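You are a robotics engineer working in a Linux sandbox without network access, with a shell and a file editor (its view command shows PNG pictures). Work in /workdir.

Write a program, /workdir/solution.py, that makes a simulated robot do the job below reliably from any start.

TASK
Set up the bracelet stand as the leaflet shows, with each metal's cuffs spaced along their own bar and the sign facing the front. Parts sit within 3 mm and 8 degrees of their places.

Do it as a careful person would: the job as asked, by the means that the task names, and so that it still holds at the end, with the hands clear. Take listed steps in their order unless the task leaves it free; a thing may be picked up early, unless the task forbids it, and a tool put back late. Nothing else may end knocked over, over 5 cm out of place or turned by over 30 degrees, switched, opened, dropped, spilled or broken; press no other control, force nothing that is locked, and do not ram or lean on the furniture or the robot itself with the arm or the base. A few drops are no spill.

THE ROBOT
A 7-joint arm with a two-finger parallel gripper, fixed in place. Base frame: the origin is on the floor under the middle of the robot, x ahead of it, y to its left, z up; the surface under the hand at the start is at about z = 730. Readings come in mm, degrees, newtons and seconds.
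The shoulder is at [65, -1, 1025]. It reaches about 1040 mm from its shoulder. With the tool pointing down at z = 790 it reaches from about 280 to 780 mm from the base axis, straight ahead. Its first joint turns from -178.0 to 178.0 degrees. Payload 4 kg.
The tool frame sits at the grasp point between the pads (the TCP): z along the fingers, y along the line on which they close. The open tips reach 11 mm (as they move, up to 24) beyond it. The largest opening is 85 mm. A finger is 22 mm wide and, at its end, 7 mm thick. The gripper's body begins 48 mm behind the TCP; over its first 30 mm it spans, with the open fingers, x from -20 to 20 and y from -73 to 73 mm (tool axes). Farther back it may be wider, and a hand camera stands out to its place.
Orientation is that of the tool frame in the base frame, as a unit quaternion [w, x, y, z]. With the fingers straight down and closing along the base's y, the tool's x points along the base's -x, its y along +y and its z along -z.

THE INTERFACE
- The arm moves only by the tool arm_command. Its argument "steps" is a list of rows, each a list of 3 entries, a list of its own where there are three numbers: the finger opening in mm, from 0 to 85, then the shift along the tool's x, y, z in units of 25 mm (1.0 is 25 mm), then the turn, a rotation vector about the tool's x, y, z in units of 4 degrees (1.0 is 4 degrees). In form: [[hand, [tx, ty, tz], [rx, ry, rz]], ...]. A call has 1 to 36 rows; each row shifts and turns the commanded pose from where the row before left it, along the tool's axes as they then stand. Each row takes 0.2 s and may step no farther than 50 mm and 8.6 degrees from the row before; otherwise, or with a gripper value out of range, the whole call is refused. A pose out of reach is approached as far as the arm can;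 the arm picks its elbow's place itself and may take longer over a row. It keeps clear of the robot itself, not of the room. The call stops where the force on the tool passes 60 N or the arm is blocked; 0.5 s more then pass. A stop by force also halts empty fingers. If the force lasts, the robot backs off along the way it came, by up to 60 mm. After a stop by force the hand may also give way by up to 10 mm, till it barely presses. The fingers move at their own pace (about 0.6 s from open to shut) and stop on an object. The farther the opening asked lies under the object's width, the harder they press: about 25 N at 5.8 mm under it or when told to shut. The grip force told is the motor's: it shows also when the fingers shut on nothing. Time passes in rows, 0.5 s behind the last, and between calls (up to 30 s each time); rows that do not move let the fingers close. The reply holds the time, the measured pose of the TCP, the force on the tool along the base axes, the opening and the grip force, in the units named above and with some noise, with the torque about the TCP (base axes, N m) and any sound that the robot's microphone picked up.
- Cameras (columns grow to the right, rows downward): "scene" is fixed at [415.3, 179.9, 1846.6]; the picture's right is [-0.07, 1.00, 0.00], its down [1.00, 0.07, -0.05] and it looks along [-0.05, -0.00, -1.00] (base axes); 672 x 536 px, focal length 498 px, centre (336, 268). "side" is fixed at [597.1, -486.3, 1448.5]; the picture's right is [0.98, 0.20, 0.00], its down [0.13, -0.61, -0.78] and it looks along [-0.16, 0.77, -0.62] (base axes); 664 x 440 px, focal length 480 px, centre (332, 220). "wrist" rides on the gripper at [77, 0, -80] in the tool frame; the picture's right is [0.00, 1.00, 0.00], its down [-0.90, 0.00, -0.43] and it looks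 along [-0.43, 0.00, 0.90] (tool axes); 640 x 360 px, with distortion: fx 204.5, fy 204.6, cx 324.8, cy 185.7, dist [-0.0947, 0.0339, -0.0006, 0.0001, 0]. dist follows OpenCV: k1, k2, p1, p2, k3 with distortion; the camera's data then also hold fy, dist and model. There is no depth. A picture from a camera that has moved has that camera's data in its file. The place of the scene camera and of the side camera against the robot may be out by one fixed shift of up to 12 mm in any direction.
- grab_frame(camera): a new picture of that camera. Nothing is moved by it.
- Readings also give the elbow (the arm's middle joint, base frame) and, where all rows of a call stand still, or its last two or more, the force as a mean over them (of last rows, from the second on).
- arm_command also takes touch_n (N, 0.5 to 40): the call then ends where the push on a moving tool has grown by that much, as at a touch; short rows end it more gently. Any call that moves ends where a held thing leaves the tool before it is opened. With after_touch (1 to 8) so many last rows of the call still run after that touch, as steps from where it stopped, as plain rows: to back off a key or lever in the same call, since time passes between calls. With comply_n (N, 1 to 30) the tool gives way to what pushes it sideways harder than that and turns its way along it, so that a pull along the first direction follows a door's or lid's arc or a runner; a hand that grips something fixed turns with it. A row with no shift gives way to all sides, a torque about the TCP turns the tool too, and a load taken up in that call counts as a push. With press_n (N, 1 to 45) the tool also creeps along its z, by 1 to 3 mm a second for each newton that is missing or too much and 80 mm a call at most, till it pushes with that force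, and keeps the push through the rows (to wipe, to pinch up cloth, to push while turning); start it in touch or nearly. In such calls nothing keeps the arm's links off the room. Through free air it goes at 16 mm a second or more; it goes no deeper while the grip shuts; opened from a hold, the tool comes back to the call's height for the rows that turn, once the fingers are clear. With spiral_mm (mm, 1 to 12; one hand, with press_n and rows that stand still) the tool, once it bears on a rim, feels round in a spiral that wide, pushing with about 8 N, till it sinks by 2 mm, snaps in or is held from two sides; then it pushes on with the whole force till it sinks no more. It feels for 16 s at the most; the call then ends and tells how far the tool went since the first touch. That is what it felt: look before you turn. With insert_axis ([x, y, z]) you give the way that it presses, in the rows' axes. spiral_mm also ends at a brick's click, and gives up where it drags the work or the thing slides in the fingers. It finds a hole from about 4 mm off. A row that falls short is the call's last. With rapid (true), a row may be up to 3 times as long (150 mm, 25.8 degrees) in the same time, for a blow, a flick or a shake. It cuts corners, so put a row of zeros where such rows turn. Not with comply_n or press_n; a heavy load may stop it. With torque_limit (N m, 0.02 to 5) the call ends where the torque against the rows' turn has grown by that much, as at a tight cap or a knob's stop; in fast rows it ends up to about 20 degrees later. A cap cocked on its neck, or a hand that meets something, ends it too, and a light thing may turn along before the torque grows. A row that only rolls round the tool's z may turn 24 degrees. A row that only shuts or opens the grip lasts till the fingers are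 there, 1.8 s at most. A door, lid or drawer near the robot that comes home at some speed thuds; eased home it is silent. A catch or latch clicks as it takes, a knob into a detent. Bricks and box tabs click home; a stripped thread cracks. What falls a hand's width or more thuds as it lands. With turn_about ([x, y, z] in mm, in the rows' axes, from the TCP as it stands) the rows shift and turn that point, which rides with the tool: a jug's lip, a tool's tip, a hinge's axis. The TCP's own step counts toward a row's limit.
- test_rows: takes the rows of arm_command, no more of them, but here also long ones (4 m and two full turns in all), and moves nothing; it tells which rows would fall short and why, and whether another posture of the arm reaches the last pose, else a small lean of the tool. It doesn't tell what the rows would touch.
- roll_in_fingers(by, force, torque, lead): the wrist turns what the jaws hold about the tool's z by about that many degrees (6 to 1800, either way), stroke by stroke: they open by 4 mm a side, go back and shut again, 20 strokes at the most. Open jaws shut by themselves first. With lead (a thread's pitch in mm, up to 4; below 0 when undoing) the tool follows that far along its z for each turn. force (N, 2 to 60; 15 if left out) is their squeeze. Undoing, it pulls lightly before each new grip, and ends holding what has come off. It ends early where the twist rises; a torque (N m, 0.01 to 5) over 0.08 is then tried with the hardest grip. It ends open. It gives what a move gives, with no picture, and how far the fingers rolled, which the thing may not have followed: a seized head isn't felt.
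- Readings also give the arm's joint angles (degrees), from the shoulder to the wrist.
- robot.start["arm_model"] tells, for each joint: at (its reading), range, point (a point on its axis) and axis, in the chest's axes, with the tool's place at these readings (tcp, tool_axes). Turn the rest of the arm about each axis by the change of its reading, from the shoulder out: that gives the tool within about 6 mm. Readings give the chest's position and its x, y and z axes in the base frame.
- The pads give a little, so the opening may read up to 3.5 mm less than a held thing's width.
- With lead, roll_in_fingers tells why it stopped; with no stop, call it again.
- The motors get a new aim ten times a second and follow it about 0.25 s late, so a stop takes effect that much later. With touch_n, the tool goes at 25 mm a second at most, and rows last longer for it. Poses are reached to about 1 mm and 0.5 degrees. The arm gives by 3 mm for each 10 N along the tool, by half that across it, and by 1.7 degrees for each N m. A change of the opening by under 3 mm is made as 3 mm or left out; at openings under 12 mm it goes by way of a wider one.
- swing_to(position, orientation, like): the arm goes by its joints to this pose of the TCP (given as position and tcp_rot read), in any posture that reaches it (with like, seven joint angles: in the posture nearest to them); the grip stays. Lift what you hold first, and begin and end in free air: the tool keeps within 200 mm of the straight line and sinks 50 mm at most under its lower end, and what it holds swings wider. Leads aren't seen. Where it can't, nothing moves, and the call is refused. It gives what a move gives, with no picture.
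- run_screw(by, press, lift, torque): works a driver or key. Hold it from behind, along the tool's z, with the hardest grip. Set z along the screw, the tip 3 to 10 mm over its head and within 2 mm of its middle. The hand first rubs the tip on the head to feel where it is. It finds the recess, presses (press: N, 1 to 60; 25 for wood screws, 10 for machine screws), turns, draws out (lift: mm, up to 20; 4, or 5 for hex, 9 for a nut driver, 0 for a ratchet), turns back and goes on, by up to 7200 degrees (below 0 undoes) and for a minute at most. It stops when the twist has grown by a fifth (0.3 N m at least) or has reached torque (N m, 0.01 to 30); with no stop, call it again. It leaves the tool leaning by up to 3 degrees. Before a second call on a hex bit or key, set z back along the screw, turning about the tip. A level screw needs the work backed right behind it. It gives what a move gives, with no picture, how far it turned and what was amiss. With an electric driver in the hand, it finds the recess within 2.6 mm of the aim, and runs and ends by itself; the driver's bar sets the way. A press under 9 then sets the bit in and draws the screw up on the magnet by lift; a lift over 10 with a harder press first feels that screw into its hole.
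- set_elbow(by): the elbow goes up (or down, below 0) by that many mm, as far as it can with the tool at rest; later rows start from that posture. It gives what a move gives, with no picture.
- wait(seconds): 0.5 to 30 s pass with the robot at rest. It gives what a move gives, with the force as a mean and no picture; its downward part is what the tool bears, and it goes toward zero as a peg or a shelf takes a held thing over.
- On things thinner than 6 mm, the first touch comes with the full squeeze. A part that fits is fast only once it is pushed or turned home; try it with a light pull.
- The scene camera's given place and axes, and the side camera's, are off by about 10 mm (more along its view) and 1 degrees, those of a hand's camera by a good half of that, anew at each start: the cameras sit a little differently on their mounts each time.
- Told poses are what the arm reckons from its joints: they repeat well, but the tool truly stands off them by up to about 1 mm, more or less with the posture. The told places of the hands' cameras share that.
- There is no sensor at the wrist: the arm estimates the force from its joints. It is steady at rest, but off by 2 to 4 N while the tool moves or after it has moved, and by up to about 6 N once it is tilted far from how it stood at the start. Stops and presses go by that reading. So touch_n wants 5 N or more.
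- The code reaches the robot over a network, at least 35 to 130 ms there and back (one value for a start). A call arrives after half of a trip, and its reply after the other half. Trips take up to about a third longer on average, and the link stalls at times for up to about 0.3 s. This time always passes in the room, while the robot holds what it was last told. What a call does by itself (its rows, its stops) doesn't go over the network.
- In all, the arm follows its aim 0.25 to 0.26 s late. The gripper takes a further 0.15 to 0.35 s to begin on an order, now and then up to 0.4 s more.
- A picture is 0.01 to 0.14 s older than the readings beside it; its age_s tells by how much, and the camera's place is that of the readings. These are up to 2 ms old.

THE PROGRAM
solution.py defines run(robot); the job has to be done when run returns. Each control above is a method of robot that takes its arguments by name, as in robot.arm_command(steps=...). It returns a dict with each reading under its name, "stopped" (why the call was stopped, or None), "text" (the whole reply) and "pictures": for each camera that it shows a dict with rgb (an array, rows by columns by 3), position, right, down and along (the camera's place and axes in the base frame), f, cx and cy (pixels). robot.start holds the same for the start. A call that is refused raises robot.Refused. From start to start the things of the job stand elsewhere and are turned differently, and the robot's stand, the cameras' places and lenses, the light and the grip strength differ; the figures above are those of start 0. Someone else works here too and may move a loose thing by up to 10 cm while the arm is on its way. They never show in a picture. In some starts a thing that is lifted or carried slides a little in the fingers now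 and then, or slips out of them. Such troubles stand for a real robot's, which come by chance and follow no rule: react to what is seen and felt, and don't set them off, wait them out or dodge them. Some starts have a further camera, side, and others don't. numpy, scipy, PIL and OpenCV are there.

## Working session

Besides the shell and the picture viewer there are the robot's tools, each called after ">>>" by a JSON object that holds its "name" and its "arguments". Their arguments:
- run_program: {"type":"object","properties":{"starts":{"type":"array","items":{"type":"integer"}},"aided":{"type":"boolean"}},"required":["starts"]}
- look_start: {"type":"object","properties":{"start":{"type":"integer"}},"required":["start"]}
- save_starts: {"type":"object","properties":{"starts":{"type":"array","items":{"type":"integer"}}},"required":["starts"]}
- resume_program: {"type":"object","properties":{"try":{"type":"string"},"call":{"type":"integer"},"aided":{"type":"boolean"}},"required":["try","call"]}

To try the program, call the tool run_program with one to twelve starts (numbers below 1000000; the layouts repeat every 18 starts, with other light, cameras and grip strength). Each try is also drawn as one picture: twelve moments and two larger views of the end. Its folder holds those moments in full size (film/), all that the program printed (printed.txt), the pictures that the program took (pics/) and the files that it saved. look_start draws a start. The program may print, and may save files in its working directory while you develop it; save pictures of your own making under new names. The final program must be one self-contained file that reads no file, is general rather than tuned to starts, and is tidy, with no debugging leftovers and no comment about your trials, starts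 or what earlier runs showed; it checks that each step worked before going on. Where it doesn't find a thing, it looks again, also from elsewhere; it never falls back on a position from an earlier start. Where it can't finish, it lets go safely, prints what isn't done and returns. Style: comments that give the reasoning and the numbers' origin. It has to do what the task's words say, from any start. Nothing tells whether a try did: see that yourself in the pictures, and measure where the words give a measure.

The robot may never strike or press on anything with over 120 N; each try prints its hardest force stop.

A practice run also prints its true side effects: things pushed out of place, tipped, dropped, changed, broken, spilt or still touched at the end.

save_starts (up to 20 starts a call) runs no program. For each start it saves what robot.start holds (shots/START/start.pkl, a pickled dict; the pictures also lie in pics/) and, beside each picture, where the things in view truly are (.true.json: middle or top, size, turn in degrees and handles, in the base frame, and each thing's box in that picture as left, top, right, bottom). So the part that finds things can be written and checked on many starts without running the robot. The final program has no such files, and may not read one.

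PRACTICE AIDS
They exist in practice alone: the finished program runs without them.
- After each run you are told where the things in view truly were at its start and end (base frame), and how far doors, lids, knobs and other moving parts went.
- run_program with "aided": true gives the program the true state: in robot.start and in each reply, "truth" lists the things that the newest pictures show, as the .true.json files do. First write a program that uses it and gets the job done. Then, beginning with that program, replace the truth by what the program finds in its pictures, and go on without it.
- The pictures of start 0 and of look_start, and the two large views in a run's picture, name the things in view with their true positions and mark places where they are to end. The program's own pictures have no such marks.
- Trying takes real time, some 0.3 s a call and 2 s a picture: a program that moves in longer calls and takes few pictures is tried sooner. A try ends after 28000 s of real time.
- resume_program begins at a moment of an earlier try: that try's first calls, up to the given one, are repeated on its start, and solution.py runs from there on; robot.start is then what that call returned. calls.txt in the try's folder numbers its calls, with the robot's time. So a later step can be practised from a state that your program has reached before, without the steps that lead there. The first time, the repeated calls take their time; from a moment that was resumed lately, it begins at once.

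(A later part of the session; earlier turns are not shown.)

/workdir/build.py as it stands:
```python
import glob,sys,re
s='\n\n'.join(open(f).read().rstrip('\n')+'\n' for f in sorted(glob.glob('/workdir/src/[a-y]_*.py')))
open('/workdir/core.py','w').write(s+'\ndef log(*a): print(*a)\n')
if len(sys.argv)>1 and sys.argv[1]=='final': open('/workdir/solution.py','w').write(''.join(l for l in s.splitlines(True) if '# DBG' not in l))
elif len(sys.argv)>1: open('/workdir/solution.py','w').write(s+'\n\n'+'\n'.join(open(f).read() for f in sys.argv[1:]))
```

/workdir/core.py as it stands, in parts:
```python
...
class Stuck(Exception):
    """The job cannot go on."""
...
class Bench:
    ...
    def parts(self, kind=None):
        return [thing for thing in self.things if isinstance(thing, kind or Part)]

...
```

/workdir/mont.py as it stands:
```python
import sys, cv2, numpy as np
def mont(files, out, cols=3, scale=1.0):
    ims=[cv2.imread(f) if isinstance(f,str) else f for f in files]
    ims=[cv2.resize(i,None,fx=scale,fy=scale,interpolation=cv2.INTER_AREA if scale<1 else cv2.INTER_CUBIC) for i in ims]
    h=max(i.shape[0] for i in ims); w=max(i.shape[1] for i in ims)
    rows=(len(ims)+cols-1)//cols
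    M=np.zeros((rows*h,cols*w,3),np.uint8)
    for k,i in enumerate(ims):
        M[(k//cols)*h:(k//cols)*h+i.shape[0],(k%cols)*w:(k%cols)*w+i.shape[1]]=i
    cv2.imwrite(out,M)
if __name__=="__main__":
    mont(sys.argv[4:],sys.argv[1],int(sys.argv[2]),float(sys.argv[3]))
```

```bash
cd /workdir; cat runs/057_start183/printed.txt | head -40; ls runs/057_start183; ls runs/057_start183/pics | wc -l; cat src/g_survey.py
```

```text
Traceback (most recent call last):
  File "solution.py", line 2462, in run
    work(bench, steps)
    ~~~~^^^^^^^^^^^^^^
  File "solution.py", line 2430, in work
    find_all(bench)
    ~~~~~~~~^^^^^^^
  File "solution.py", line 1684, in find_all
    find(bench, lost[0])
    ~~~~^^^^^^^^^^^^^^^^
  File "solution.py", line 1659, in find
    found = (any(still_at(bench, part, T, views) for T in [part.stood_at, *below])
             ~~~^^^^^^^^^^^^^^^^^^^^^^^^^^^^^^^^^^^^^^^^^^^^^^^^^^^^^^^^^^^^^^^^^^
  File "solution.py", line 1659, in <genexpr>
    found = (any(still_at(bench, part, T, views) for T in [part.stood_at, *below])
                 ~~~~~~~~^^^^^^^^^^^^^^^^^^^^^^^
  File "solution.py", line 1647, in still_at
    middle = apply(T, part.shape.middle)
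  File "solution.py", line 57, in apply
    return np.asarray(points, float) @ T[:3, :3].T + T[:3, 3]
                                       ~^^^^^^^^
TypeError: 'NoneType' object is not subscriptable
calls.txt
film
film.png
pics
printed.txt
solution.py
642
# ---------------------------------------------------------------- finding things

WORK_AREA = np.array([(-530, -180), (595, 405)])     # the table, as far back as the arm reaches
LETTERS = 0.015      # the brightness varies by about 0.05 over lettering, by under 0.01 on a blank face


def near_views(bench, target, distance, yaw, tilt=0):
    """Viewpoints onto target, those most like the one asked for first."""
    choices = itertools.product(range(-180, 180, 15), range(-40, 50, 10), (0, 30, 60, 120, 180))
    for by, new_tilt, farther in sorted(choices, key=lambda c: abs(c[0]) / 2 + abs(c[1] - tilt) + c[2] / 2):
        yield bench.viewpoint(target, distance + farther, yaw + by, new_tilt)


def look_around(bench, target, distance, yaws, tilt=-15):
    """Views of target from these sides, or from as near them as the arm gets."""
    views = []
    for yaw in yaws:
        if bench.visit(T for T in near_views(bench, target, distance, yaw, tilt) if all(
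                apart(T @ bench.mount, view.camera)[0] > distance / 4 for view in views)):
            views.append(bench.look())
    return views


def close_views(bench, part, T):
    return look_around(bench, apply(T, part.shape.middle), 125 + 0.7 * part.shape.radius, (90, 210, -30))


def find_stand(bench):
    """Sets the frame to some mm. Returns a picture from high over the base board."""
    arm, pictures = bench.arm, bench.robot.start["pictures"]
    frame = find_mat(pictures.values())
    if not any(arm.face(share * arm.azimuth()) for share in (1, 0.7, 0.3)):
        raise Stuck("the arm does not get into its working posture")
    for azimuth in (0, 45, 0, -45):
        if frame is None and arm.face(azimuth):      # the arm may have hidden the mat: look past it
            frame = find_mat([bench.picture(camera) for camera in pictures])
    if frame is None:
        raise Stuck("the mat with the kit is not to be seen")
    bench.frame = bench.surveyed_frame = frame
    bench.visit(near_views(bench, BOARD[0], 430, 90))
    picture = bench.picture()
    closer = find_mat([picture])
    if closer is not None and apart(closer, frame)[0] < 60:
        bench.frame = bench.surveyed_frame = closer
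    return picture


def tour(bench, aside=0):
    """Pictures of the whole work area. They differ widely in direction, which is what tells the
    camera's error on its mount from an error in the stand's place."""
    pictures = []
    for u, v, yaw, tilt in ((-240, 30, 90, 0), (-90, 150, 170, -10), (-20, -60, 180, -20),
                            (110, 170, 90, 30), (340, 170, 45, 20), (440, 20, 45, 25),
                            (250, -70, 0, -10)):
        if bench.visit(near_views(bench, (u + aside, v, MAT_Z), 270, yaw + aside, tilt)):
            pictures.append(bench.picture())
    return pictures


def find_leaflet(bench, leaflet, views):
    """It stands behind the board, and the hand has to keep clear of it."""
    for view in views:
        view.explain(bench.ground, bench.solids([leaflet]))
    turns = [turn(Z, yaw) for yaw in range(-20, 21, 2)]
    fits = [fit(LEAFLET, T, views, [], (20, 20, 0.3, 1, 0.2, 4), reaches=(9, 6, 4, 2.5))
            for T in scan(LEAFLET, turns, views, [], (-90, 270, 100), (135, 455, 115), 5, 4)]
    leaflet.T = max(fits, key=lambda result: result[1])[0]


def refit(bench, part, views, T, sigma, **options):
    """Fits the part from T. Returns the pose, the share of its edge points that fit, their number."""
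    T, share, seen = fit(part.shape, T, views, bench.solids([part]) + bench.ground.solids, sigma, **options)
    # The wall of a cuff that lies flat mirrors the ground, so that its lower rim need not show.
    return T, share + 0.15 * lies_flat(part, T), seen


def lies_flat(part, T):
    return isinstance(part, Cuff) and abs(T[2, 0]) > np.cos(np.radians(25))


def laid_flat(bench, cuff, T, views, solids):
    """The cuff flat on the ground under T, unless T is clearly more like the views: with only one rim
    to go by, a fit is free to tilt it."""
    axis, floor = T[:3, 0] * np.sign(T[2, 0]), bench.ground.height(*apply(T, CUFF.skin)[:, :2].T, -2).max()
    flat = turn(unit(np.cross(axis, Z)), lean_of(axis)) @ T
    flat[:3, 3] = *T[:2, 3], floor + CUFF_WIDTH / 2
    flat = refit(bench, cuff, views, flat, (0.1, 3, 3, 5, 0.1, 0.1))[0]
    return T if likeness(CUFF, T, views, solids) > likeness(CUFF, flat, views, solids) + 0.06 else flat


def settled(bench, part, T):
    """T set exactly upright or flat on the ground, if it is that to within the error of a fit;
    else only lifted out of the ground, which shadows make a fit sink into."""
    def gap_under(T):
        points = apply(T, part.shape.skin)
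        return np.min(points[:, 2] - bench.ground.height(points[:, 0], points[:, 1], -2))

    axis, middle = T[:3, :3] @ part.axis, apply(T, part.shape.middle)
    off = (lean_of(axis) + 45) % 90 - 45
    level = pose(middle) @ turn(unit(np.cross(axis, Z)), off) @ pose(-middle) @ T
    if -5 < gap_under(level) < 2.5 and abs(off) < 200 / part.shape.radius:
        return up(-gap_under(level)) @ level
    return up(-gap_under(T)) @ T if -5 < gap_under(T) < 0 else T


def candidates(bench, part, views, low, high, leans, count, guesses=()):
    """Poses with the part's middle between low and high, and their likeness, the best first."""
    shape, others = part.shape, bench.solids([part]) + HOLDERS
    plain = [thing for thing in bench.things
             if thing.shape in (SIDE, BAR) and thing.shape is not shape and not thing.lost]
    for view in views:
        view.explain(bench.ground, bench.solids([part, *plain]) + HOLDERS, plain)
    spacing = np.clip(shape.radius / 13, 2.5, 5)
    fineness = 2 if guesses and shape.radius < 50 else 1     # a small part in a small space: that is cheap
    step = np.degrees(3 * spacing / shape.radius) / fineness
    turns = orientations(part.axis, leans, step, part.spins, part.stances)
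    found, obstacles = [], bench.obstacles([part])
    thick = [solid for solid in obstacles if solid.half.min() > 4.5]
    for T in [*guesses, *scan(shape, turns, views, thick, low, high, spacing, count * fineness, fineness)]:
        close, tried = nearest(views, apply(T, shape.middle), 5), [T]
        for reaches in ((1.6 * spacing, spacing, 2, 1.5), (2.5, 1.5))[:1 + (len(part.fine_spins) > 1)]:
            tried[-1] = max((tried[-1] @ turn(part.axis, spin) for spin in part.fine_spins),
                            key=lambda spun: likeness(shape, spun, close, []))
            tried.append(refit(bench, part, close, tried[-1], (4, 4, 4, 10, 10, 10), axes=pose(shape.middle),
                               reaches=reaches)[0])
        # It should touch something and reach into nothing; in a slot it is up to 9 mm inside the board.
        for T in tried:
            gap = abs(clearance(apply(T, shape.edges[:, :3]), obstacles))
            if gap < 9.5:
                found.append((T, likeness(shape, T, close, others) - 0.015 * max(gap - 2, 0)))
    found.sort(key=lambda result: -result[1])
    middles = [apply(T, shape.middle) for T, _ in found]
    return [result for k, result in enumerate(found)
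            if all(np.linalg.norm(middles[k] - better) > 20 for better in middles[:k])]


def confirm(bench, part, T):
    """Looks closely from three sides. If the part is about at T, notes its pose and returns True."""
    shape, middle, views = part.shape, apply(T, part.shape.middle), close_views(bench, part, T)
    seeming = lean_of(T[:3, :3] @ part.axis)
    groups = [[lean for lean in leans if abs(lean - seeming) < 65] for leans in part.leans]
    found = [result for leans in groups if leans
             for result in candidates(bench, part, views, middle - 12, middle + 12, leans, 4, [T])]
    for T, _ in sorted(found, key=lambda result: -result[1])[:1]:
        others = bench.solids() + HOLDERS
        fits = [refit(bench, part, views, T @ turn(part.axis, spin), (1, 1, 1, 8, 8, 8),
                      axes=pose(shape.middle), reaches=(3, 2, 1.5))[0] for spin in part.fine_spins]
        T = settled(bench, part, max(fits, key=lambda spun: likeness(shape, spun, views, others)))
        if lies_flat(part, T):
            T = laid_flat(bench, part, T, views, others)
        share, alike = refit(bench, part, views, T, None, reaches=())[1], likeness(shape, T, views, others)
        log('  confirm', part.name, to_twist(T), round(share, 2), round(alike, 2), len(views), round(clearance(apply(T, shape.edges[:, :3]), bench.obstacles([part])), 1))  # DBG
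        if share > part.good_fit and alike > max(0.2, part.unmistaken - share):
            if part.T is not None:
                T = min((T @ twin for twin in shape.twins), key=lambda twin: apart(twin, part.T)[1])
            part.T, part.lost = T, False
            part.colour = tint(bench, part, T, views)
    return not part.lost


def search(bench, part, views, area, top=140):
    """Seeks the part in the views, first as it likely lies. Tells whether it was found."""
    doubtful = []
    for leans in part.leans:
        found = candidates(bench, part, views, (*area[0], TABLE_Z + 3), (*area[1], top), leans,
                           int(20 + part.shape.radius / 2))
        log('  search', part.name, leans, [(*apply(T, part.shape.middle).round().tolist(), round(float(a), 2)) for T, a in found[:4]])  # DBG
        likely = [T for T, alike in found[:2] if alike > 0.26]
        if any(confirm(bench, part, T) for T in likely):
            return True
        doubtful += [result for result in found[len(likely):] if result[1] > 0.1]
    doubtful.sort(key=lambda result: -result[1])
    return any(confirm(bench, part, T) for T, _ in doubtful[:3])


def follow_mat(bench, pictures):
    """Sets the frame anew by the mat alone."""
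    before = bench.surveyed_frame
    if bench.calibrate(pictures, KIT_MAT) < 0.65:    # over 0.8 is usual
        bench.surveyed_frame = find_mat(pictures)
        if bench.surveyed_frame is None or bench.calibrate(pictures, KIT_MAT) < 0.5:
            bench.frame = bench.surveyed_frame = before
            raise Stuck("the mat is not where it was")


def find_board(bench, pictures):
    """The board's pose on the mat, as the pictures show it."""
    follow_mat(bench, pictures)
    views, before = [bench.view(picture) for picture in pictures], bench.ground.board
    load = [part for part in bench.parts() if not part.lost and bench.ground.on_board(*part.T[:2, 3])]
    others, middle = bench.solids(load) + HOLDERS, apply(before, BASE_BOARD.middle)
    stand = Shape([BASE_BOARD.edges],
                  BASE_BOARD.solids + [s.moved(inverse(before)) for part in load for s in part.solids()])
    for view in views:
        view.explain(KIT_MAT, others)
    turns = [pose(rotation=before[:3, :3]) @ turn(Z, yaw) for yaw in range(-40, 41, 2)]
    starts = scan(BASE_BOARD, turns, views, [], middle - (150, 150, 0), middle + (150, 150, 0), 4.5, 4)
    stayed, *moved = (fit(stand, T, views, others, (9, 9, 1e-4, 1e-5, 1e-5, 3)) for T in [before, *starts])
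    log('  board', [(*to_twist(f[0])[[0, 1, 5]].round(1).tolist(), round(float(f[1]), 2)) for f in (stayed, *moved)], stayed[2])  # DBG
    return max([stayed] + [result for result in moved if result[1] > stayed[1] + 0.1],
               key=lambda result: result[1])[0]


def move_board(bench, T):
    """Notes that the board lies at T, with all that stood on it."""
    def carried(old):
        on_board = old is not None and bench.ground.on_board(*old[:2, 3])
        return T @ inverse(bench.ground.board) @ old if on_board else old

    for part in bench.parts():
        part.T, part.stood_at, *part.aims = map(carried, (part.T, part.stood_at, *part.aims))
    bench.ground = Ground(T)


def take_stock(bench, spot):
    """Looks around a spot after a trouble, and returns the views. Mat and board are found anew: both
    lie loose, and a part that slides out of the fingers on its way can drag them along."""
    def pictures_of(target, yaws, tilt):
        return [view.picture for view in look_around(bench, (*target[:2], 0), 300, yaws, tilt)]

    before = bench.surveyed_frame
    pictures = pictures_of(spot, (0, 90, 180, 270), -15)
    pictures += pictures_of(apply(bench.ground.board, BOARD[0]), (90,), 20)          # from straight above
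    board = find_board(bench, pictures)
    if np.any(np.greater(apart(board, bench.ground.board), (1.5, 0.6))):             # twice a fit's error
        move_board(bench, board)
        move_board(bench, find_board(bench, pictures_of(apply(board, BOARD[0]), (0, 60, 120, 180), 10)))
    share = bench.calibrate(pictures, bench.ground)
    log('  stock', round(share, 2), to_twist(inverse(before) @ bench.frame), to_twist(bench.ground.board))  # DBG
    if share < 0.55:
        raise Stuck("the base board is not where it was")
    for thing in bench.things:
        if thing.T is not None and bench.ground.height(*thing.T[:2, 3]) == TABLE_Z:
            thing.T = inverse(bench.frame) @ before @ thing.T
    return [bench.view(picture) for picture in pictures]


def recheck(bench, views):
    """Notes the parts that the views, and then closer ones, show to have left their places. Two fits
    of a part that has stayed put differ by up to 1.7 mm."""
    def is_gone(part, shown_in):
        T, share, seen = refit(bench, part, shown_in, part.T, (0.7, 0.7, 0.7, 1, 1, 1))
        if seen > 60 and (share < 0.8 * part.good_fit or part.off(T)[0] > 2.2): log('  recheck', part.name, part.T[:3, 3], round(share, 2), seen, part.off(T))  # DBG
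        return seen > 60 and (share < 0.8 * part.good_fit or part.off(T)[0] > 2.2)

    for part in bench.parts():
        if not part.lost:
            part.lost = (is_gone(part, nearest(views, apply(part.T, part.shape.middle), 3))
                         and is_gone(part, close_views(bench, part, part.T) or views))


def still_at(bench, part, T, views):
    """Whether the lost part is about at T after all, perhaps askew; notes its pose if so."""
    middle = apply(T, part.shape.middle)
    leans = lean_of(T[:3, :3] @ part.axis) + np.array([0, 7, -7, 14, -14])
    found = candidates(bench, part, views, middle - 25, middle + 25, leans, 12, [T])
    log('  still at', part.name, [(*apply(T, part.shape.middle).round().tolist(), round(float(a), 2)) for T, a in found[:2]])  # DBG
    return any(alike > 0.24 and confirm(bench, part, T) for T, alike in found[:1])


def find(bench, part):
    """Finds a lost part: where it last stood or was to go, around where it was lost, then anywhere."""
    if part.T is not None:
        spot, reach = apply(part.T, part.shape.middle), 150 + part.shape.radius / 2
        below = [T for T in part.aims[-1:] if np.linalg.norm((T - part.T)[:2, 3]) < 60]
        views = take_stock(bench, spot)
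        found = (any(still_at(bench, part, T, views) for T in [part.stood_at, *below])
                 or search(bench, part, views, np.clip([spot[:2] - reach, spot[:2] + reach], *WORK_AREA))
                 or any(is_on_post(bench, part, T) for T in below))
        recheck(bench, views)
        for cuff in bench.parts(Cuff):               # a knock may have rolled them, which hardly shows
            if np.linalg.norm(cuff.T[:2, 3] - spot[:2]) < reach:
                cuff.gauged = None
        if found:
            return
    for aside in (40, -40):
        if search(bench, part, [bench.view(picture) for picture in tour(bench, aside)], WORK_AREA, 80):
            return
    raise Stuck(f"the {part.name} is nowhere to be seen")


def find_all(bench):
    """Finds all lost parts, the large ones first, as the hand has to stay over their height.

    Where they have the same shape, their metals tell which is which.
    """
    found = []
    for _ in range(12):
        lost = sorted((part for part in bench.things if part.lost), key=lambda part: -part.shape.radius)
        if not lost:
            break
        find(bench, lost[0])
        found.append(lost[0])
    else:
        raise Stuck("the parts do not stay where they are seen")
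    for a, b in itertools.permutations(found, 2):
        if a.shape is b.shape and not any(tints is None for tints in (a.metal, b.metal, a.colour, b.colour)):
            if (a.metal - b.metal) @ (a.colour - b.colour) < 0:
                a.T, a.colour, b.T, b.colour = b.T, b.colour, a.T, a.colour


def tint(bench, part, T, views):
    """Logs of red over green and of green over blue where the part's outer wall is, if it is at T."""
    if part.wall is None:
        return None
    points, colours = apply(T, part.wall), [np.zeros((0, 3))]
    outwards = unit(points - T[:3, 3])
    for view in nearest(views, T[:3, 3], 4):
        facing = (unit(view.eye - points) * outwards).sum(axis=1) > 0.3
        shown = points[facing & view.unhidden(points, bench.solids())]
        colours.append(sample(view.image, view.project(shown)[0]) + 4)
    colours = np.vstack(colours)
    colours = colours[colours.max(axis=1) < 250]     # highlights have no colour
    return np.median(np.log(colours[:, :2] / colours[:, 1:]), axis=0) if len(colours) > 4 else None


def low_look(bench, part, target, others, spread=32):
    """A list of the view onto target from 25 degrees over the table, and at least spread degrees
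    from the other views; empty if the hand gets to no such place."""
    solids = [s for s in bench.solids([part]) + HOLDERS if s.distance(target[None])[0] > 18]
    yaws = [yaw for yaw in range(0, 360, 15) if all(
        heading(yaw, 25) @ unit(view.eye - target) <= np.cos(np.radians(spread)) for view in others)]

    def viewpoints():
        for distance, tilt, yaw in itertools.product((130, 160, 200, 250), (-35, -25, -15), yaws):
            eye, T = target + distance * heading(yaw, 25), hand_down(yaw, tilt)
            if not any(solid.hides(target[None], eye, 10)[0] for solid in solids):
                yield pose(eye - (T @ bench.mount)[:3, 3]) @ T

    return [bench.look()] if bench.visit(viewpoints()) else []


def is_on_post(bench, part, place):
    """Whether the part is a ring that has dropped onto the post; notes that place if so.

    From above, its edges lie too near the post's to tell. From low down they have a likeness of
    about 0.12, the bare post of under 0.03, and its colour tells too: the bare shaft is yellower by
    0.1 at its foot than higher up, a brass ring by 0.5, a silver one by -0.1.
    """
    if isinstance(part, Ring) and bench.ground.on_board(*place[:2, 3]):
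        views = low_look(bench, part, place[:3, 3], [])
        views += low_look(bench, part, place[:3, 3], views)
        for view in views:
            view.explain(bench.ground, [])
        metal, wood = (tint(bench, part, T, views) for T in (place, shift(*place[:2, 3], 34)))
        unlike_wood = 0 if metal is None or wood is None else abs(metal[1] - wood[1] - 0.1)
        log('  on post', metal, wood, len(views), round(likeness(RING, place, views, bench.solids()), 2))  # DBG
        if likeness(RING, place, views, bench.solids()) + unlike_wood > 0.15:
            part.T, part.lost = place, False
    return not part.lost


def roll_of(bench, cuff, T, views):
    """By how many degrees the cuff is rolled against T, and by how much that beats all other rolls.

    A fit slides along the rims without noticing. Only the gap tells: it lacks the rims, and on each
    side of it an end's edge runs across the band.
    """
    outwards = np.array([heading(90, angle) for angle in range(360)])
    solids = bench.solids([cuff]) + HOLDERS + [s.moved(T) for s in CUFF.solids[1:-1]]

    def shown(view, points, directions, by_chance):
        rows = np.c_[apply(T, points), np.broadcast_to(directions, points.shape) @ T[:3, :3].T]
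        return view.agreement(rows) @ (1, -by_chance) * view.unhidden(rows[:, :3], solids)

    rims = ends = 0
    for view in views:
        view.explain(bench.ground, [], [thing for thing in bench.things if thing.shape in (SIDE, BAR)])
        inside = ((apply(inverse(T), view.eye) - CUFF_RADIUS * outwards) * outwards).sum(axis=1) < 0
        arc = (CUFF_RADIUS - CUFF_WALL * inside[:, None]) * outwards
        rims += sum(shown(view, arc + side * CUFF_WIDTH * X, np.cross(X, outwards), 0.25)
                    for side in (-0.5, 0.5))
        ends += sum(shown(view, arc + along * X, X, 0.1) for along in range(-5, 6, 2))
    rolls = np.arange(-145, 146)                     # any farther, and it would fall off
    gaps = (270 + rolls[:, None] + np.arange(-CUFF_GAP // 2, CUFF_GAP // 2 + 1)) % 360
    scores = 2 * ends[gaps[:, [0, -1]]].sum(axis=1) - rims[gaps[:, 2:-2]].sum(axis=1) / 2
    roll = rolls[scores.argmax()]
    return roll, scores.max() - scores[abs(rolls - roll) > 8].max()


def gauge(bench, cuff):
    """Measures a hanging cuff, which friction may hold rolled. Its ends show between the bars
    and past its neighbours from four sides, 30 degrees off the line of the bar."""
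    views, level = [], max((cuff.T @ spin for spin in levelled(cuff.T, X)), key=lambda T: T[2, 2])
    for yaws, tilt in (((30, 150, 210, 330), -5), ((45, 135, 225, 315), -20)):
        views += look_around(bench, level[:3, 3] - 20 * Z, 150, to_twist(bench.ground.board)[5] + yaws, tilt)
        T, share, _ = refit(bench, cuff, views, level, cuff.seated_play)
        roll, lead = roll_of(bench, cuff, T, views)
        log('  gauge', cuff.name, to_twist(T)[:3], to_twist(inverse(level) @ T)[3:], round(share, 2), len(views), 'roll', roll, 'lead', round(lead))  # DBG
        if share > cuff.good_fit and lead > 10:      # a lead of about 20 is usual
            break
    just_found = cuff.T is not cuff.stood_at
    if share < 0.8 * cuff.good_fit and not just_found:
        cuff.lost = True
        raise Trouble(f"the {cuff.name} does not hang where it did")
    cuff.T = cuff.stood_at = cuff.gauged = T @ turn(X, roll)


def turn_of_peg(bench, post):
    """Fits the square peg of the standing post, which shows under the flange only from low down.

    Tells whether its turn is beyond doubt. From one side alone, or from sides 45 degrees apart, a
    square turned to the left looks much like one turned to the right.
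    """
    views = []
    for _ in range(3):
        views += low_look(bench, post, post.T[:3, 3] - 7 * Z, views, spread=46)
    T, share, _ = refit(bench, post, views, post.T, post.play)
    if views and share < post.good_fit:
        post.lost = True
        raise Trouble("the post is not where it was")
    others = bench.solids([post]) + bench.ground.solids + [s.moved(T) for s in POST.solids[1:]]
    fits = [fit(PEG, T @ turn(Z, yaw), views, others, (0.2, 0.2, 0.2, 0.1, 0.1, 6), reaches=(2.5, 1.5, 1.5))
            for yaw in range(0, 90, 10)]
    log('  peg', len(views), round(share, 2), [(round(float(to_twist(f[0])[5] % 90)), round(f[1] * f[2])) for f in fits])  # DBG
    best, share, seen = max(fits, key=lambda result: result[1] * result[2])
    post.T = pose(T[:3, 3], best[:3, :3])
    rivals = [result for result in fits if post.off(result[0])[1] > 20]
    return len(views) > 1 and all(rival[1] * rival[2] < 0.85 * share * seen for rival in rivals)


def lettering(bench, sign, T, views):
    """How much the brightness varies from letter to letter, on the two halves of the front that the
    sign would have at T; None if no view shows that face."""
    x, z = np.meshgrid(np.arange(-50, 50.0), np.r_[10:18, 25:33])
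    points = apply(T, np.dstack([x, np.full_like(x, -3), z]))
    best, variation = 0.25, None
    for view in views:
        shown = view.unhidden(points.reshape(-1, 3), bench.solids([sign]) + bench.ground.solids)
        facing = shown.mean() * unit(view.eye - points[8, 50]) @ -T[:3, 1]
        if facing > best:
            patch = np.log(sample(view.image, view.project(points)[0]).sum(axis=2) + 10)
            detail = np.abs(cv2.blur(patch, (3, 3)) - cv2.blur(patch, (15, 3))) * shown.reshape(x.shape)
            best, variation = facing, [np.median(half) for half in np.split(detail, 2)]
    log('  lettering', round(best, 2), variation and np.round(variation, 4).tolist())  # DBG
    return variation


def read_sign(bench, sign):
    """Turns the sign's pose so that its lettering is at the front and in the upper half."""
    middle, back = pose(SIGN.middle), np.degrees(np.arctan2(sign.T[1, 1], sign.T[0, 1]))
    views = look_around(bench, apply(sign.T, SIGN.middle), 150, (back, back + 180))
    T, share, _ = refit(bench, sign, views, sign.T, sign.slack())
    if views and share < sign.good_fit:
        sign.lost = True
        raise Trouble("the sign is not where it was")
    flipped = T @ turn(Z, 180)
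    front, rear = (lettering(bench, sign, side, views) for side in (T, flipped))
    if (rear and max(rear) > LETTERS) or (front and max(front) < LETTERS and not rear):
        T, front = flipped, rear
    if front and front[0] > max(LETTERS, front[1]):
        T = T @ middle @ turn(Y, 180) @ inverse(middle)
    sign.T = T
```

View /workdir/runs/057_start183/film.png

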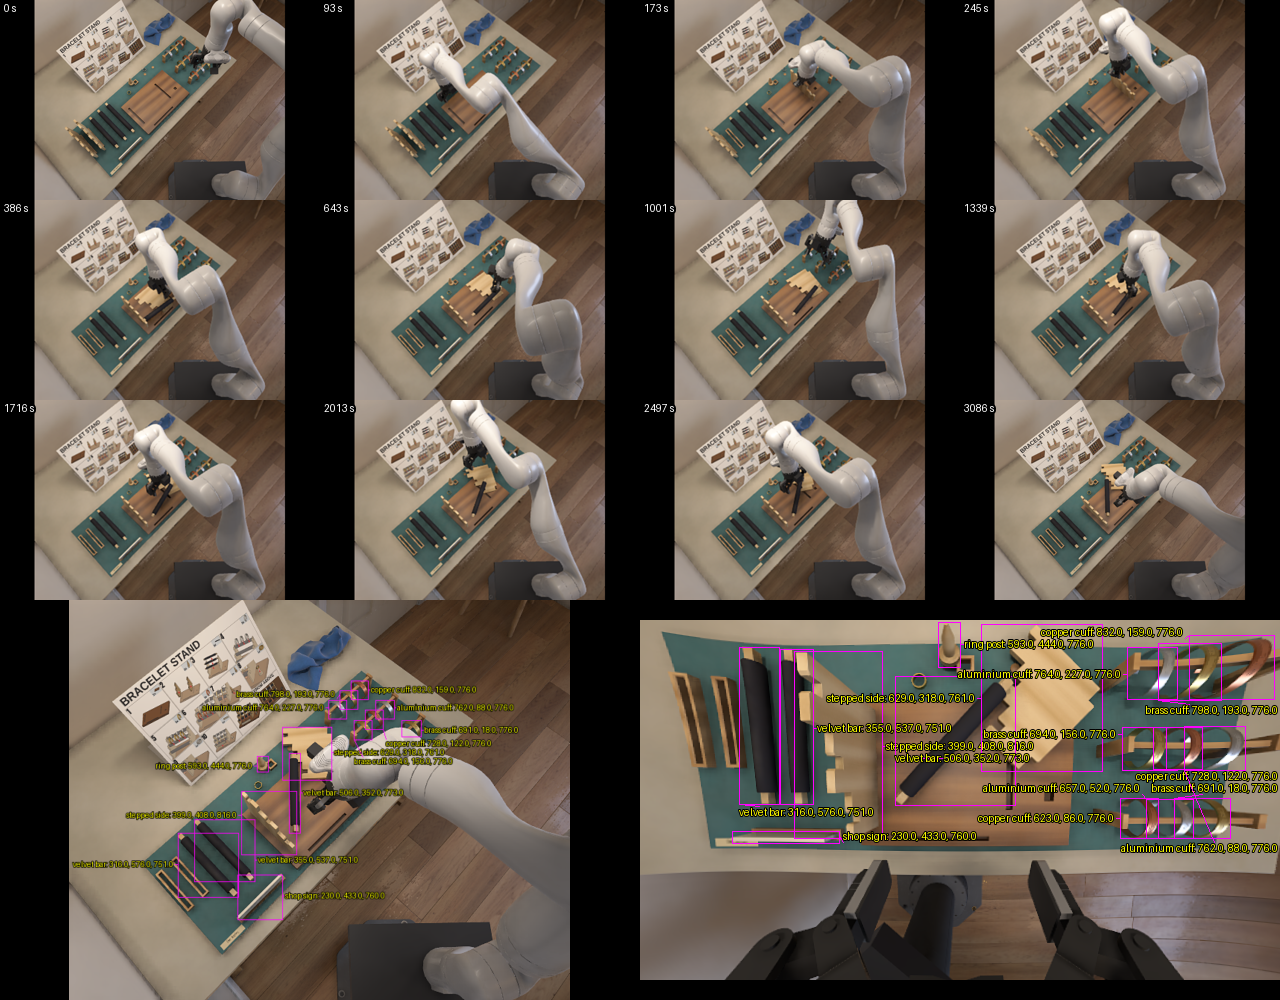

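```bash
cd /workdir && sed -n 1,3p runs/057_start183/calls.txt | cut -c1-200; awk '{print}' runs/057_start183/calls.txt | sed -n 40,135p | cut -c1-130; ls runs/057_start183/pics | grep png | head -50 | tr '\n' ' '; ls runs/057_start183/film
```

```text
1 9.6 s swing_to
2 12.1 s arm_command
3 12.2 s grab_frame
40 127.4 s arm_command
41 128.6 s arm_command
42 128.7 s grab_frame
43 129.5 s arm_command
44 134.2 s arm_command
45 134.2 s grab_frame
46 135.1 s arm_command
47 143.0 s arm_command
48 143.8 s arm_command
49 144.7 s arm_command
50 144.7 s grab_frame
51 149.2 s arm_command
52 153.8 s arm_command
53 153.8 s grab_frame
54 157.0 s arm_command
55 158.0 s arm_command
56 159.1 s arm_command
57 159.2 s grab_frame
58 162.6 s arm_command
59 162.7 s grab_frame
60 166.9 s arm_command
61 167.0 s grab_frame
62 168.6 s arm_command
63 172.8 s arm_command
64 174.2 s arm_command
65 175.3 s arm_command
66 175.4 s grab_frame
67 177.1 s arm_command
68 180.8 s arm_command
69 182.2 s arm_command
70 183.5 s arm_command
71 183.5 s grab_frame
72 185.1 s arm_command
73 188.8 s arm_command
74 190.2 s arm_command
75 191.4 s arm_command
76 191.4 s grab_frame
77 193.1 s arm_command
78 197.1 s arm_command
79 198.8 s arm_command
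80 200.8 s arm_command
81 200.9 s grab_frame
82 203.0 s arm_command
83 203.8 s arm_command
84 203.8 s grab_frame
85 208.5 s arm_command
86 208.5 s grab_frame
87 216.4 s arm_command
88 217.1 s arm_command
89 217.2 s grab_frame
90 220.5 s arm_command
91 221.7 s arm_command
92 221.8 s grab_frame
93 224.7 s arm_command
94 232.4 s arm_command
95 235.4 s arm_command
96 236.8 s arm_command
97 236.8 s grab_frame
98 239.5 s arm_command
99 244.9 s arm_command
100 244.9 s grab_frame
101 248.1 s arm_command
102 249.1 s arm_command
103 250.4 s arm_command
104 250.5 s grab_frame
105 254.0 s arm_command
106 254.0 s grab_frame
107 255.4 s arm_command
108 255.5 s grab_frame
109 257.1 s arm_command
110 261.0 s arm_command
111 262.4 s arm_command
112 264.4 s arm_command
113 264.4 s grab_frame
114 266.1 s arm_command
115 266.1 s grab_frame
116 270.7 s arm_command
117 270.8 s grab_frame
118 278.6 s arm_command
119 279.4 s arm_command
120 279.4 s grab_frame
121 284.9 s arm_command
122 285.0 s grab_frame
123 288.2 s arm_command
124 289.3 s arm_command
125 290.6 s arm_command
126 290.7 s grab_frame
127 294.2 s arm_command
128 294.2 s grab_frame
129 297.4 s arm_command
130 297.5 s grab_frame
131 299.1 s arm_command
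132 303.0 s arm_command
133 304.2 s arm_command
134 306.3 s arm_command
135 306.3 s grab_frame
000_scene.png 000_side.png 000_wrist.png 004_wrist.png 007_wrist.png 009_wrist.png 012_wrist.png 014_wrist.png 017_wrist.png 019_wrist.png 021_wrist.png 024_wrist.png 028_wrist.png 034_wrist.png 037_wrist.png 042_wrist.png 048_wrist.png 053_wrist.png 057_wrist.png 063_wrist.png 067_wrist.png 071_wrist.png 074_wrist.png 076_wrist.png 082_wrist.png 088_wrist.png 093_wrist.png 099_wrist.png 1000_wrist.png 1002_wrist.png 1005_wrist.png 1008_wrist.png 1011_wrist.png 1013_wrist.png 1016_wrist.png 1019_wrist.png 1022_wrist.png 1027_wrist.png 1032_wrist.png 1034_wrist.png 1036_wrist.png 1038_wrist.png 103_wrist.png 1042_wrist.png 1044_wrist.png 1046_wrist.png 1049_wrist.png 1053_wrist.png 1055_wrist.png 1057_wrist.png 00_0s.png
01_93s.png
02_173s.png
03_245s.png
04_386s.png
05_643s.png
06_1001s.png
07_1339s.png
08_1716s.png
09_2013s.png
10_2497s.png
11_3086s.png
```

```bash
cd /workdir && cat > t97.py <<'EOF'
import sys,glob,re
from mont import mont
run,a,z=sys.argv[1],int(sys.argv[2]),int(sys.argv[3])
fs=sorted(glob.glob(f'runs/{run}/pics/*_wrist.png'),key=lambda f:int(re.findall(r'(\d+)_wrist',f)[0]))[1:]
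g=[l.split() for l in open(f'runs/{run}/calls.txt') if 'grab_frame' in l]
sel=[(f,l) for f,l in zip(fs,g) if a<=int(l[0])<=z]
print([(l[0],l[1]) for f,l in sel])
import subprocess
subprocess.run(['python3','mont.py','v_a.png',sys.argv[4] if len(sys.argv)>4 else '3',sys.argv[5] if len(sys.argv)>5 else '0.8']+[f for f,l in sel])
EOF
python3 t97.py 057_start183 86 135
```

```text
[('86', '208.5'), ('89', '217.2'), ('92', '221.8'), ('97', '236.8'), ('100', '244.9'), ('104', '250.5'), ('106', '254.0'), ('108', '255.5'), ('113', '264.4'), ('115', '266.1'), ('117', '270.8'), ('120', '279.4'), ('122', '285.0'), ('126', '290.7'), ('128', '294.2'), ('130', '297.5'), ('135', '306.3')]
```

View /workdir/v_a.png

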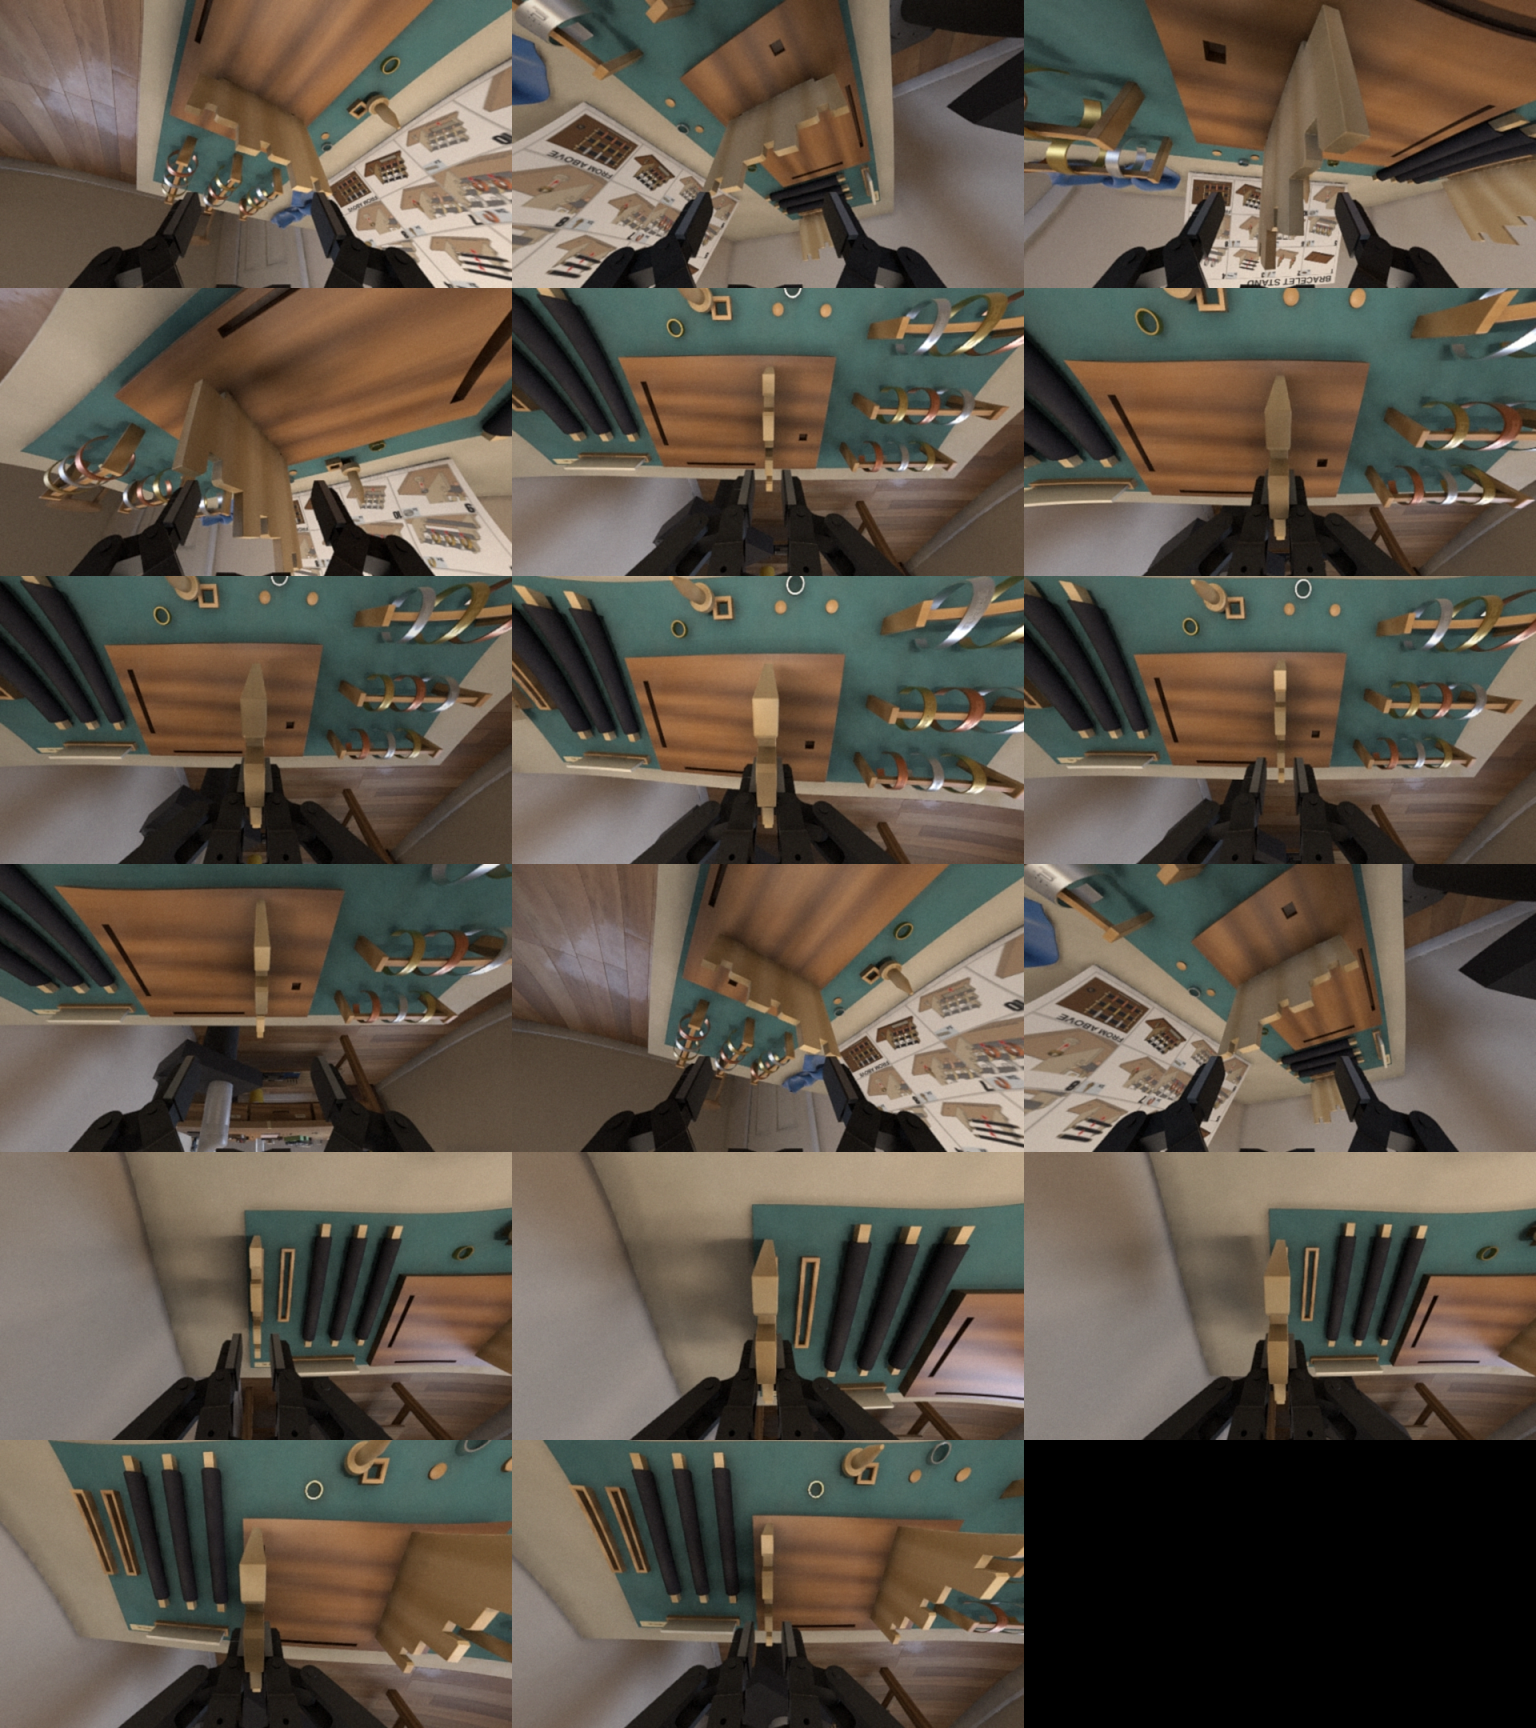

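```bash
cd /workdir && python3 t97.py 057_start183 34 85 4 0.6 && cp v_a.png v_b.png && python3 t97.py 057_start183 136 185 4 0.6; cat x_run.py
```

```text
[('38', '111.2'), ('42', '128.7'), ('45', '134.2'), ('50', '144.7'), ('53', '153.8'), ('57', '159.2'), ('59', '162.7'), ('61', '167.0'), ('66', '175.4'), ('71', '183.5'), ('76', '191.4'), ('81', '200.9'), ('84', '203.8')]
[('137', '308.0'), ('139', '312.7'), ('143', '322.7'), ('147', '330.7'), ('151', '335.4'), ('153', '338.2'), ('157', '345.4'), ('163', '353.6'), ('169', '362.1'), ('174', '367.1'), ('179', '373.9'), ('184', '379.7')]
LOG=[]; SNAPS={}
def log(*a):
    LOG.append(f'[{len(REC.log)-1}] '+' '.join(str(x) for x in a))
    open('log.txt','w').write('\n'.join(LOG)+'\n')
    b=BENCH[0]
    SNAPS.setdefault(len(REC.log)-1,dict(frame=b.frame,surveyed=b.surveyed_frame,mount=b.mount_error,things=[(type(t).__name__,t.name,t.T,t.lost) for t in b.things]))
    pickle.dump(SNAPS,open('snaps.pkl','wb'))
BENCH=[]; _init=Bench.__init__
def _i(s,r): _init(s,r); BENCH[:]=[s]
Bench.__init__=_i
_run=run
def run(robot):
    global REC
    REC=Recorder(robot)
    try: _run(REC)
    except Exception: traceback.print_exc(file=__import__('sys').stdout)
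    REC.save()
```

View /workdir/v_b.png

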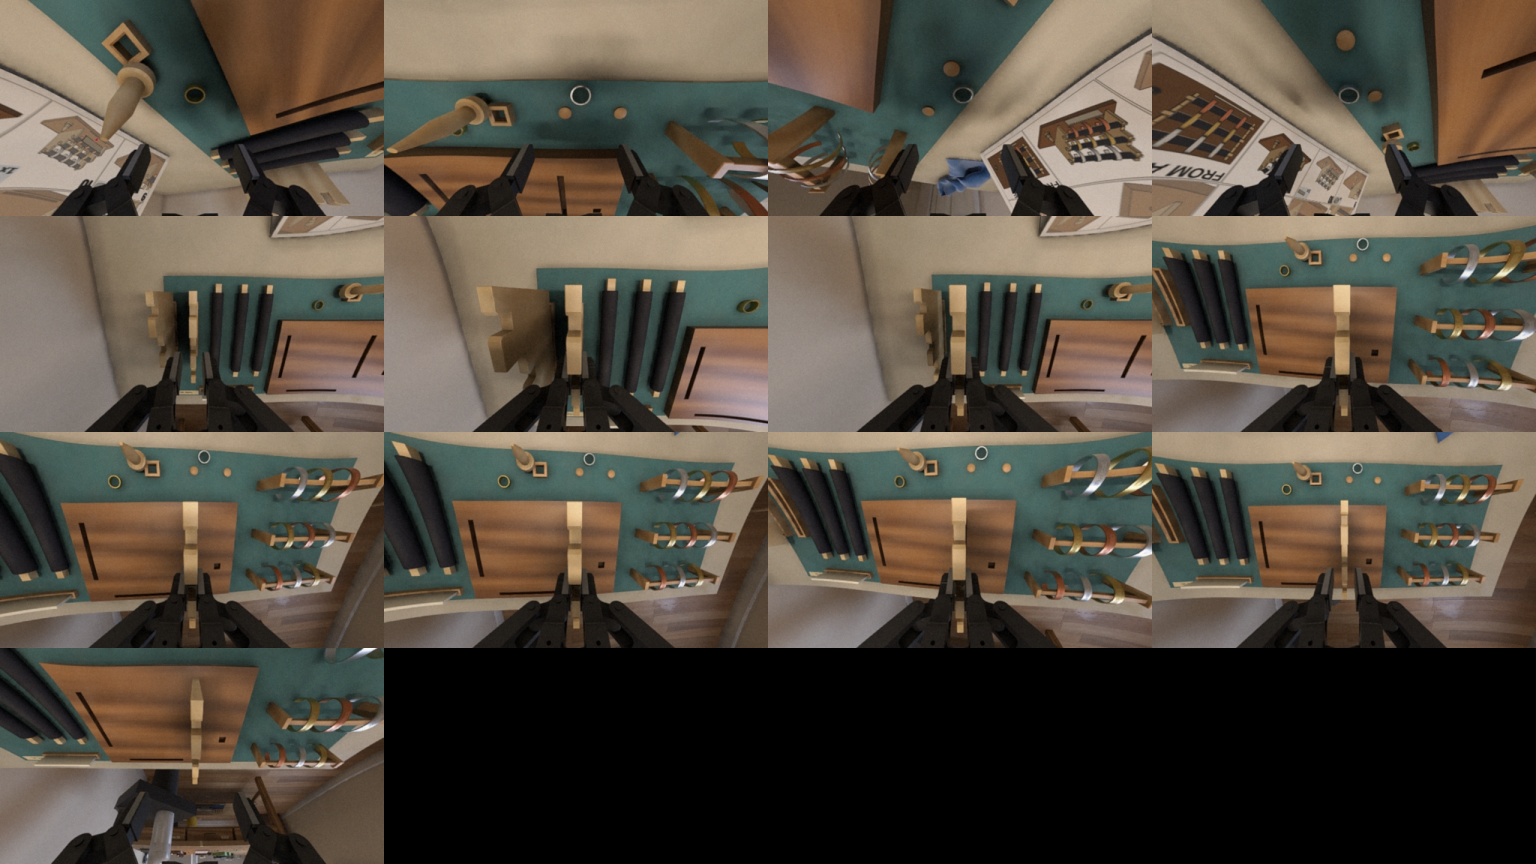

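View /workdir/v_a.png

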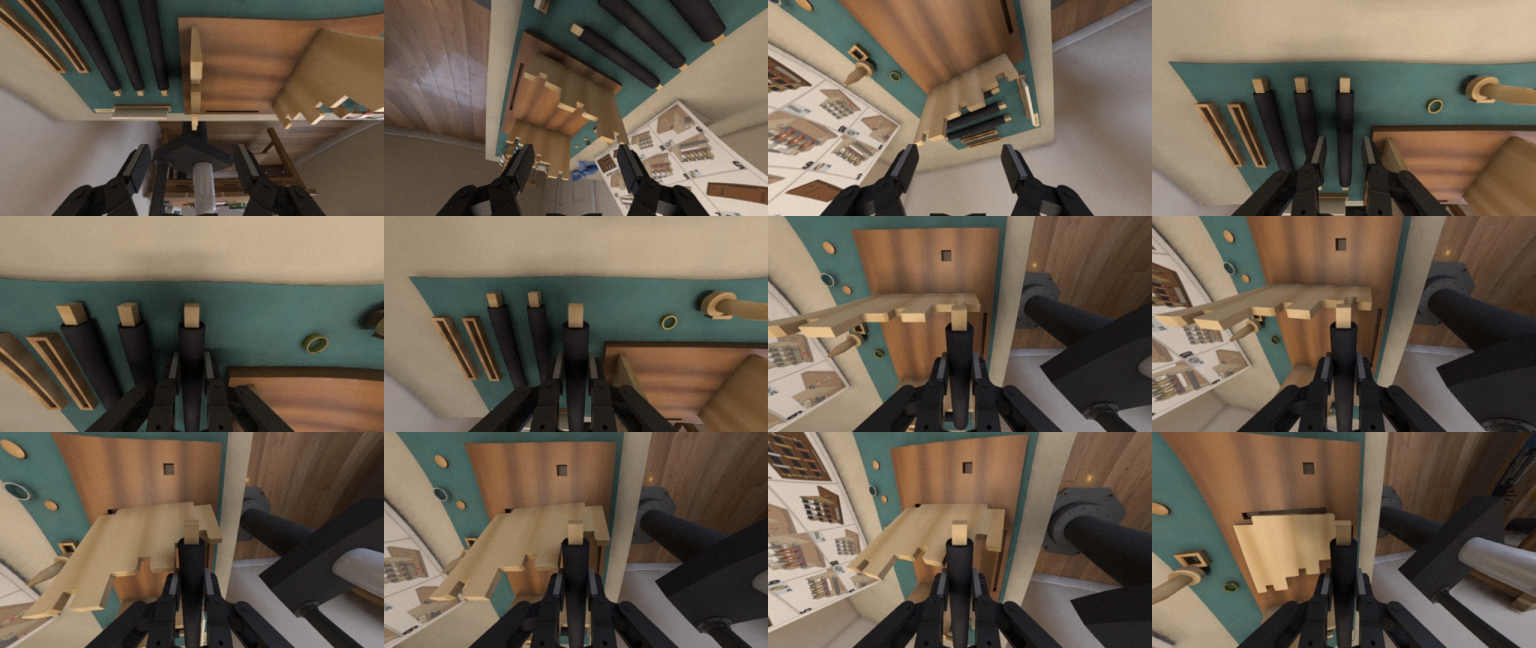

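```bash
cd /workdir && cat dbg.py | head -60; cat > x_cut.py <<'EOF'
_adv=advance
def advance(bench,step):
    if isinstance(step.parts[0],Cuff) or len(REC.log)>200: raise Stuck("cut")
    return _adv(bench,step)
EOF
python3 build.py dbg.py x_cut.py x_run.py
```

```text
# ======== practice only
import pickle, time as _time, traceback, copy, os
class Recorder:
    def __init__(s, robot, replay=()):
        s.robot, s.log, s.replay = robot, [], list(replay)
        s.start = robot.start
        if s.replay: s.start = s.replay.pop(0)[2]
        s.log.append(('start', {}, s.start)); s.t0=_time.time()
    def __getattr__(s, name):
        if name == 'Refused': return s.robot.Refused
        def call(**k):
            r = s.replay.pop(0)[2] if s.replay else getattr(s.robot, name)(**k)
            s.log.append((name, k, r))
            return r
        return call
    def save(s):
        out=[]
        for n,k,r in s.log:
            r=dict(r)
            if r.get('pictures'):
                r['pictures']={c:dict(p,rgb=cv2.imencode('.png',p['rgb'])[1]) for c,p in r['pictures'].items()}
            out.append((n,k,r))
        pickle.dump(out,open('log.pkl','wb'))
def load_log(f):
    log=pickle.load(open(f,'rb'))
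    for n,k,r in log:
        for p in (r.get('pictures') or {}).values(): p['rgb']=cv2.imdecode(p['rgb'],1)
    return log
np.set_printoptions(precision=2,suppress=True,linewidth=200)
```

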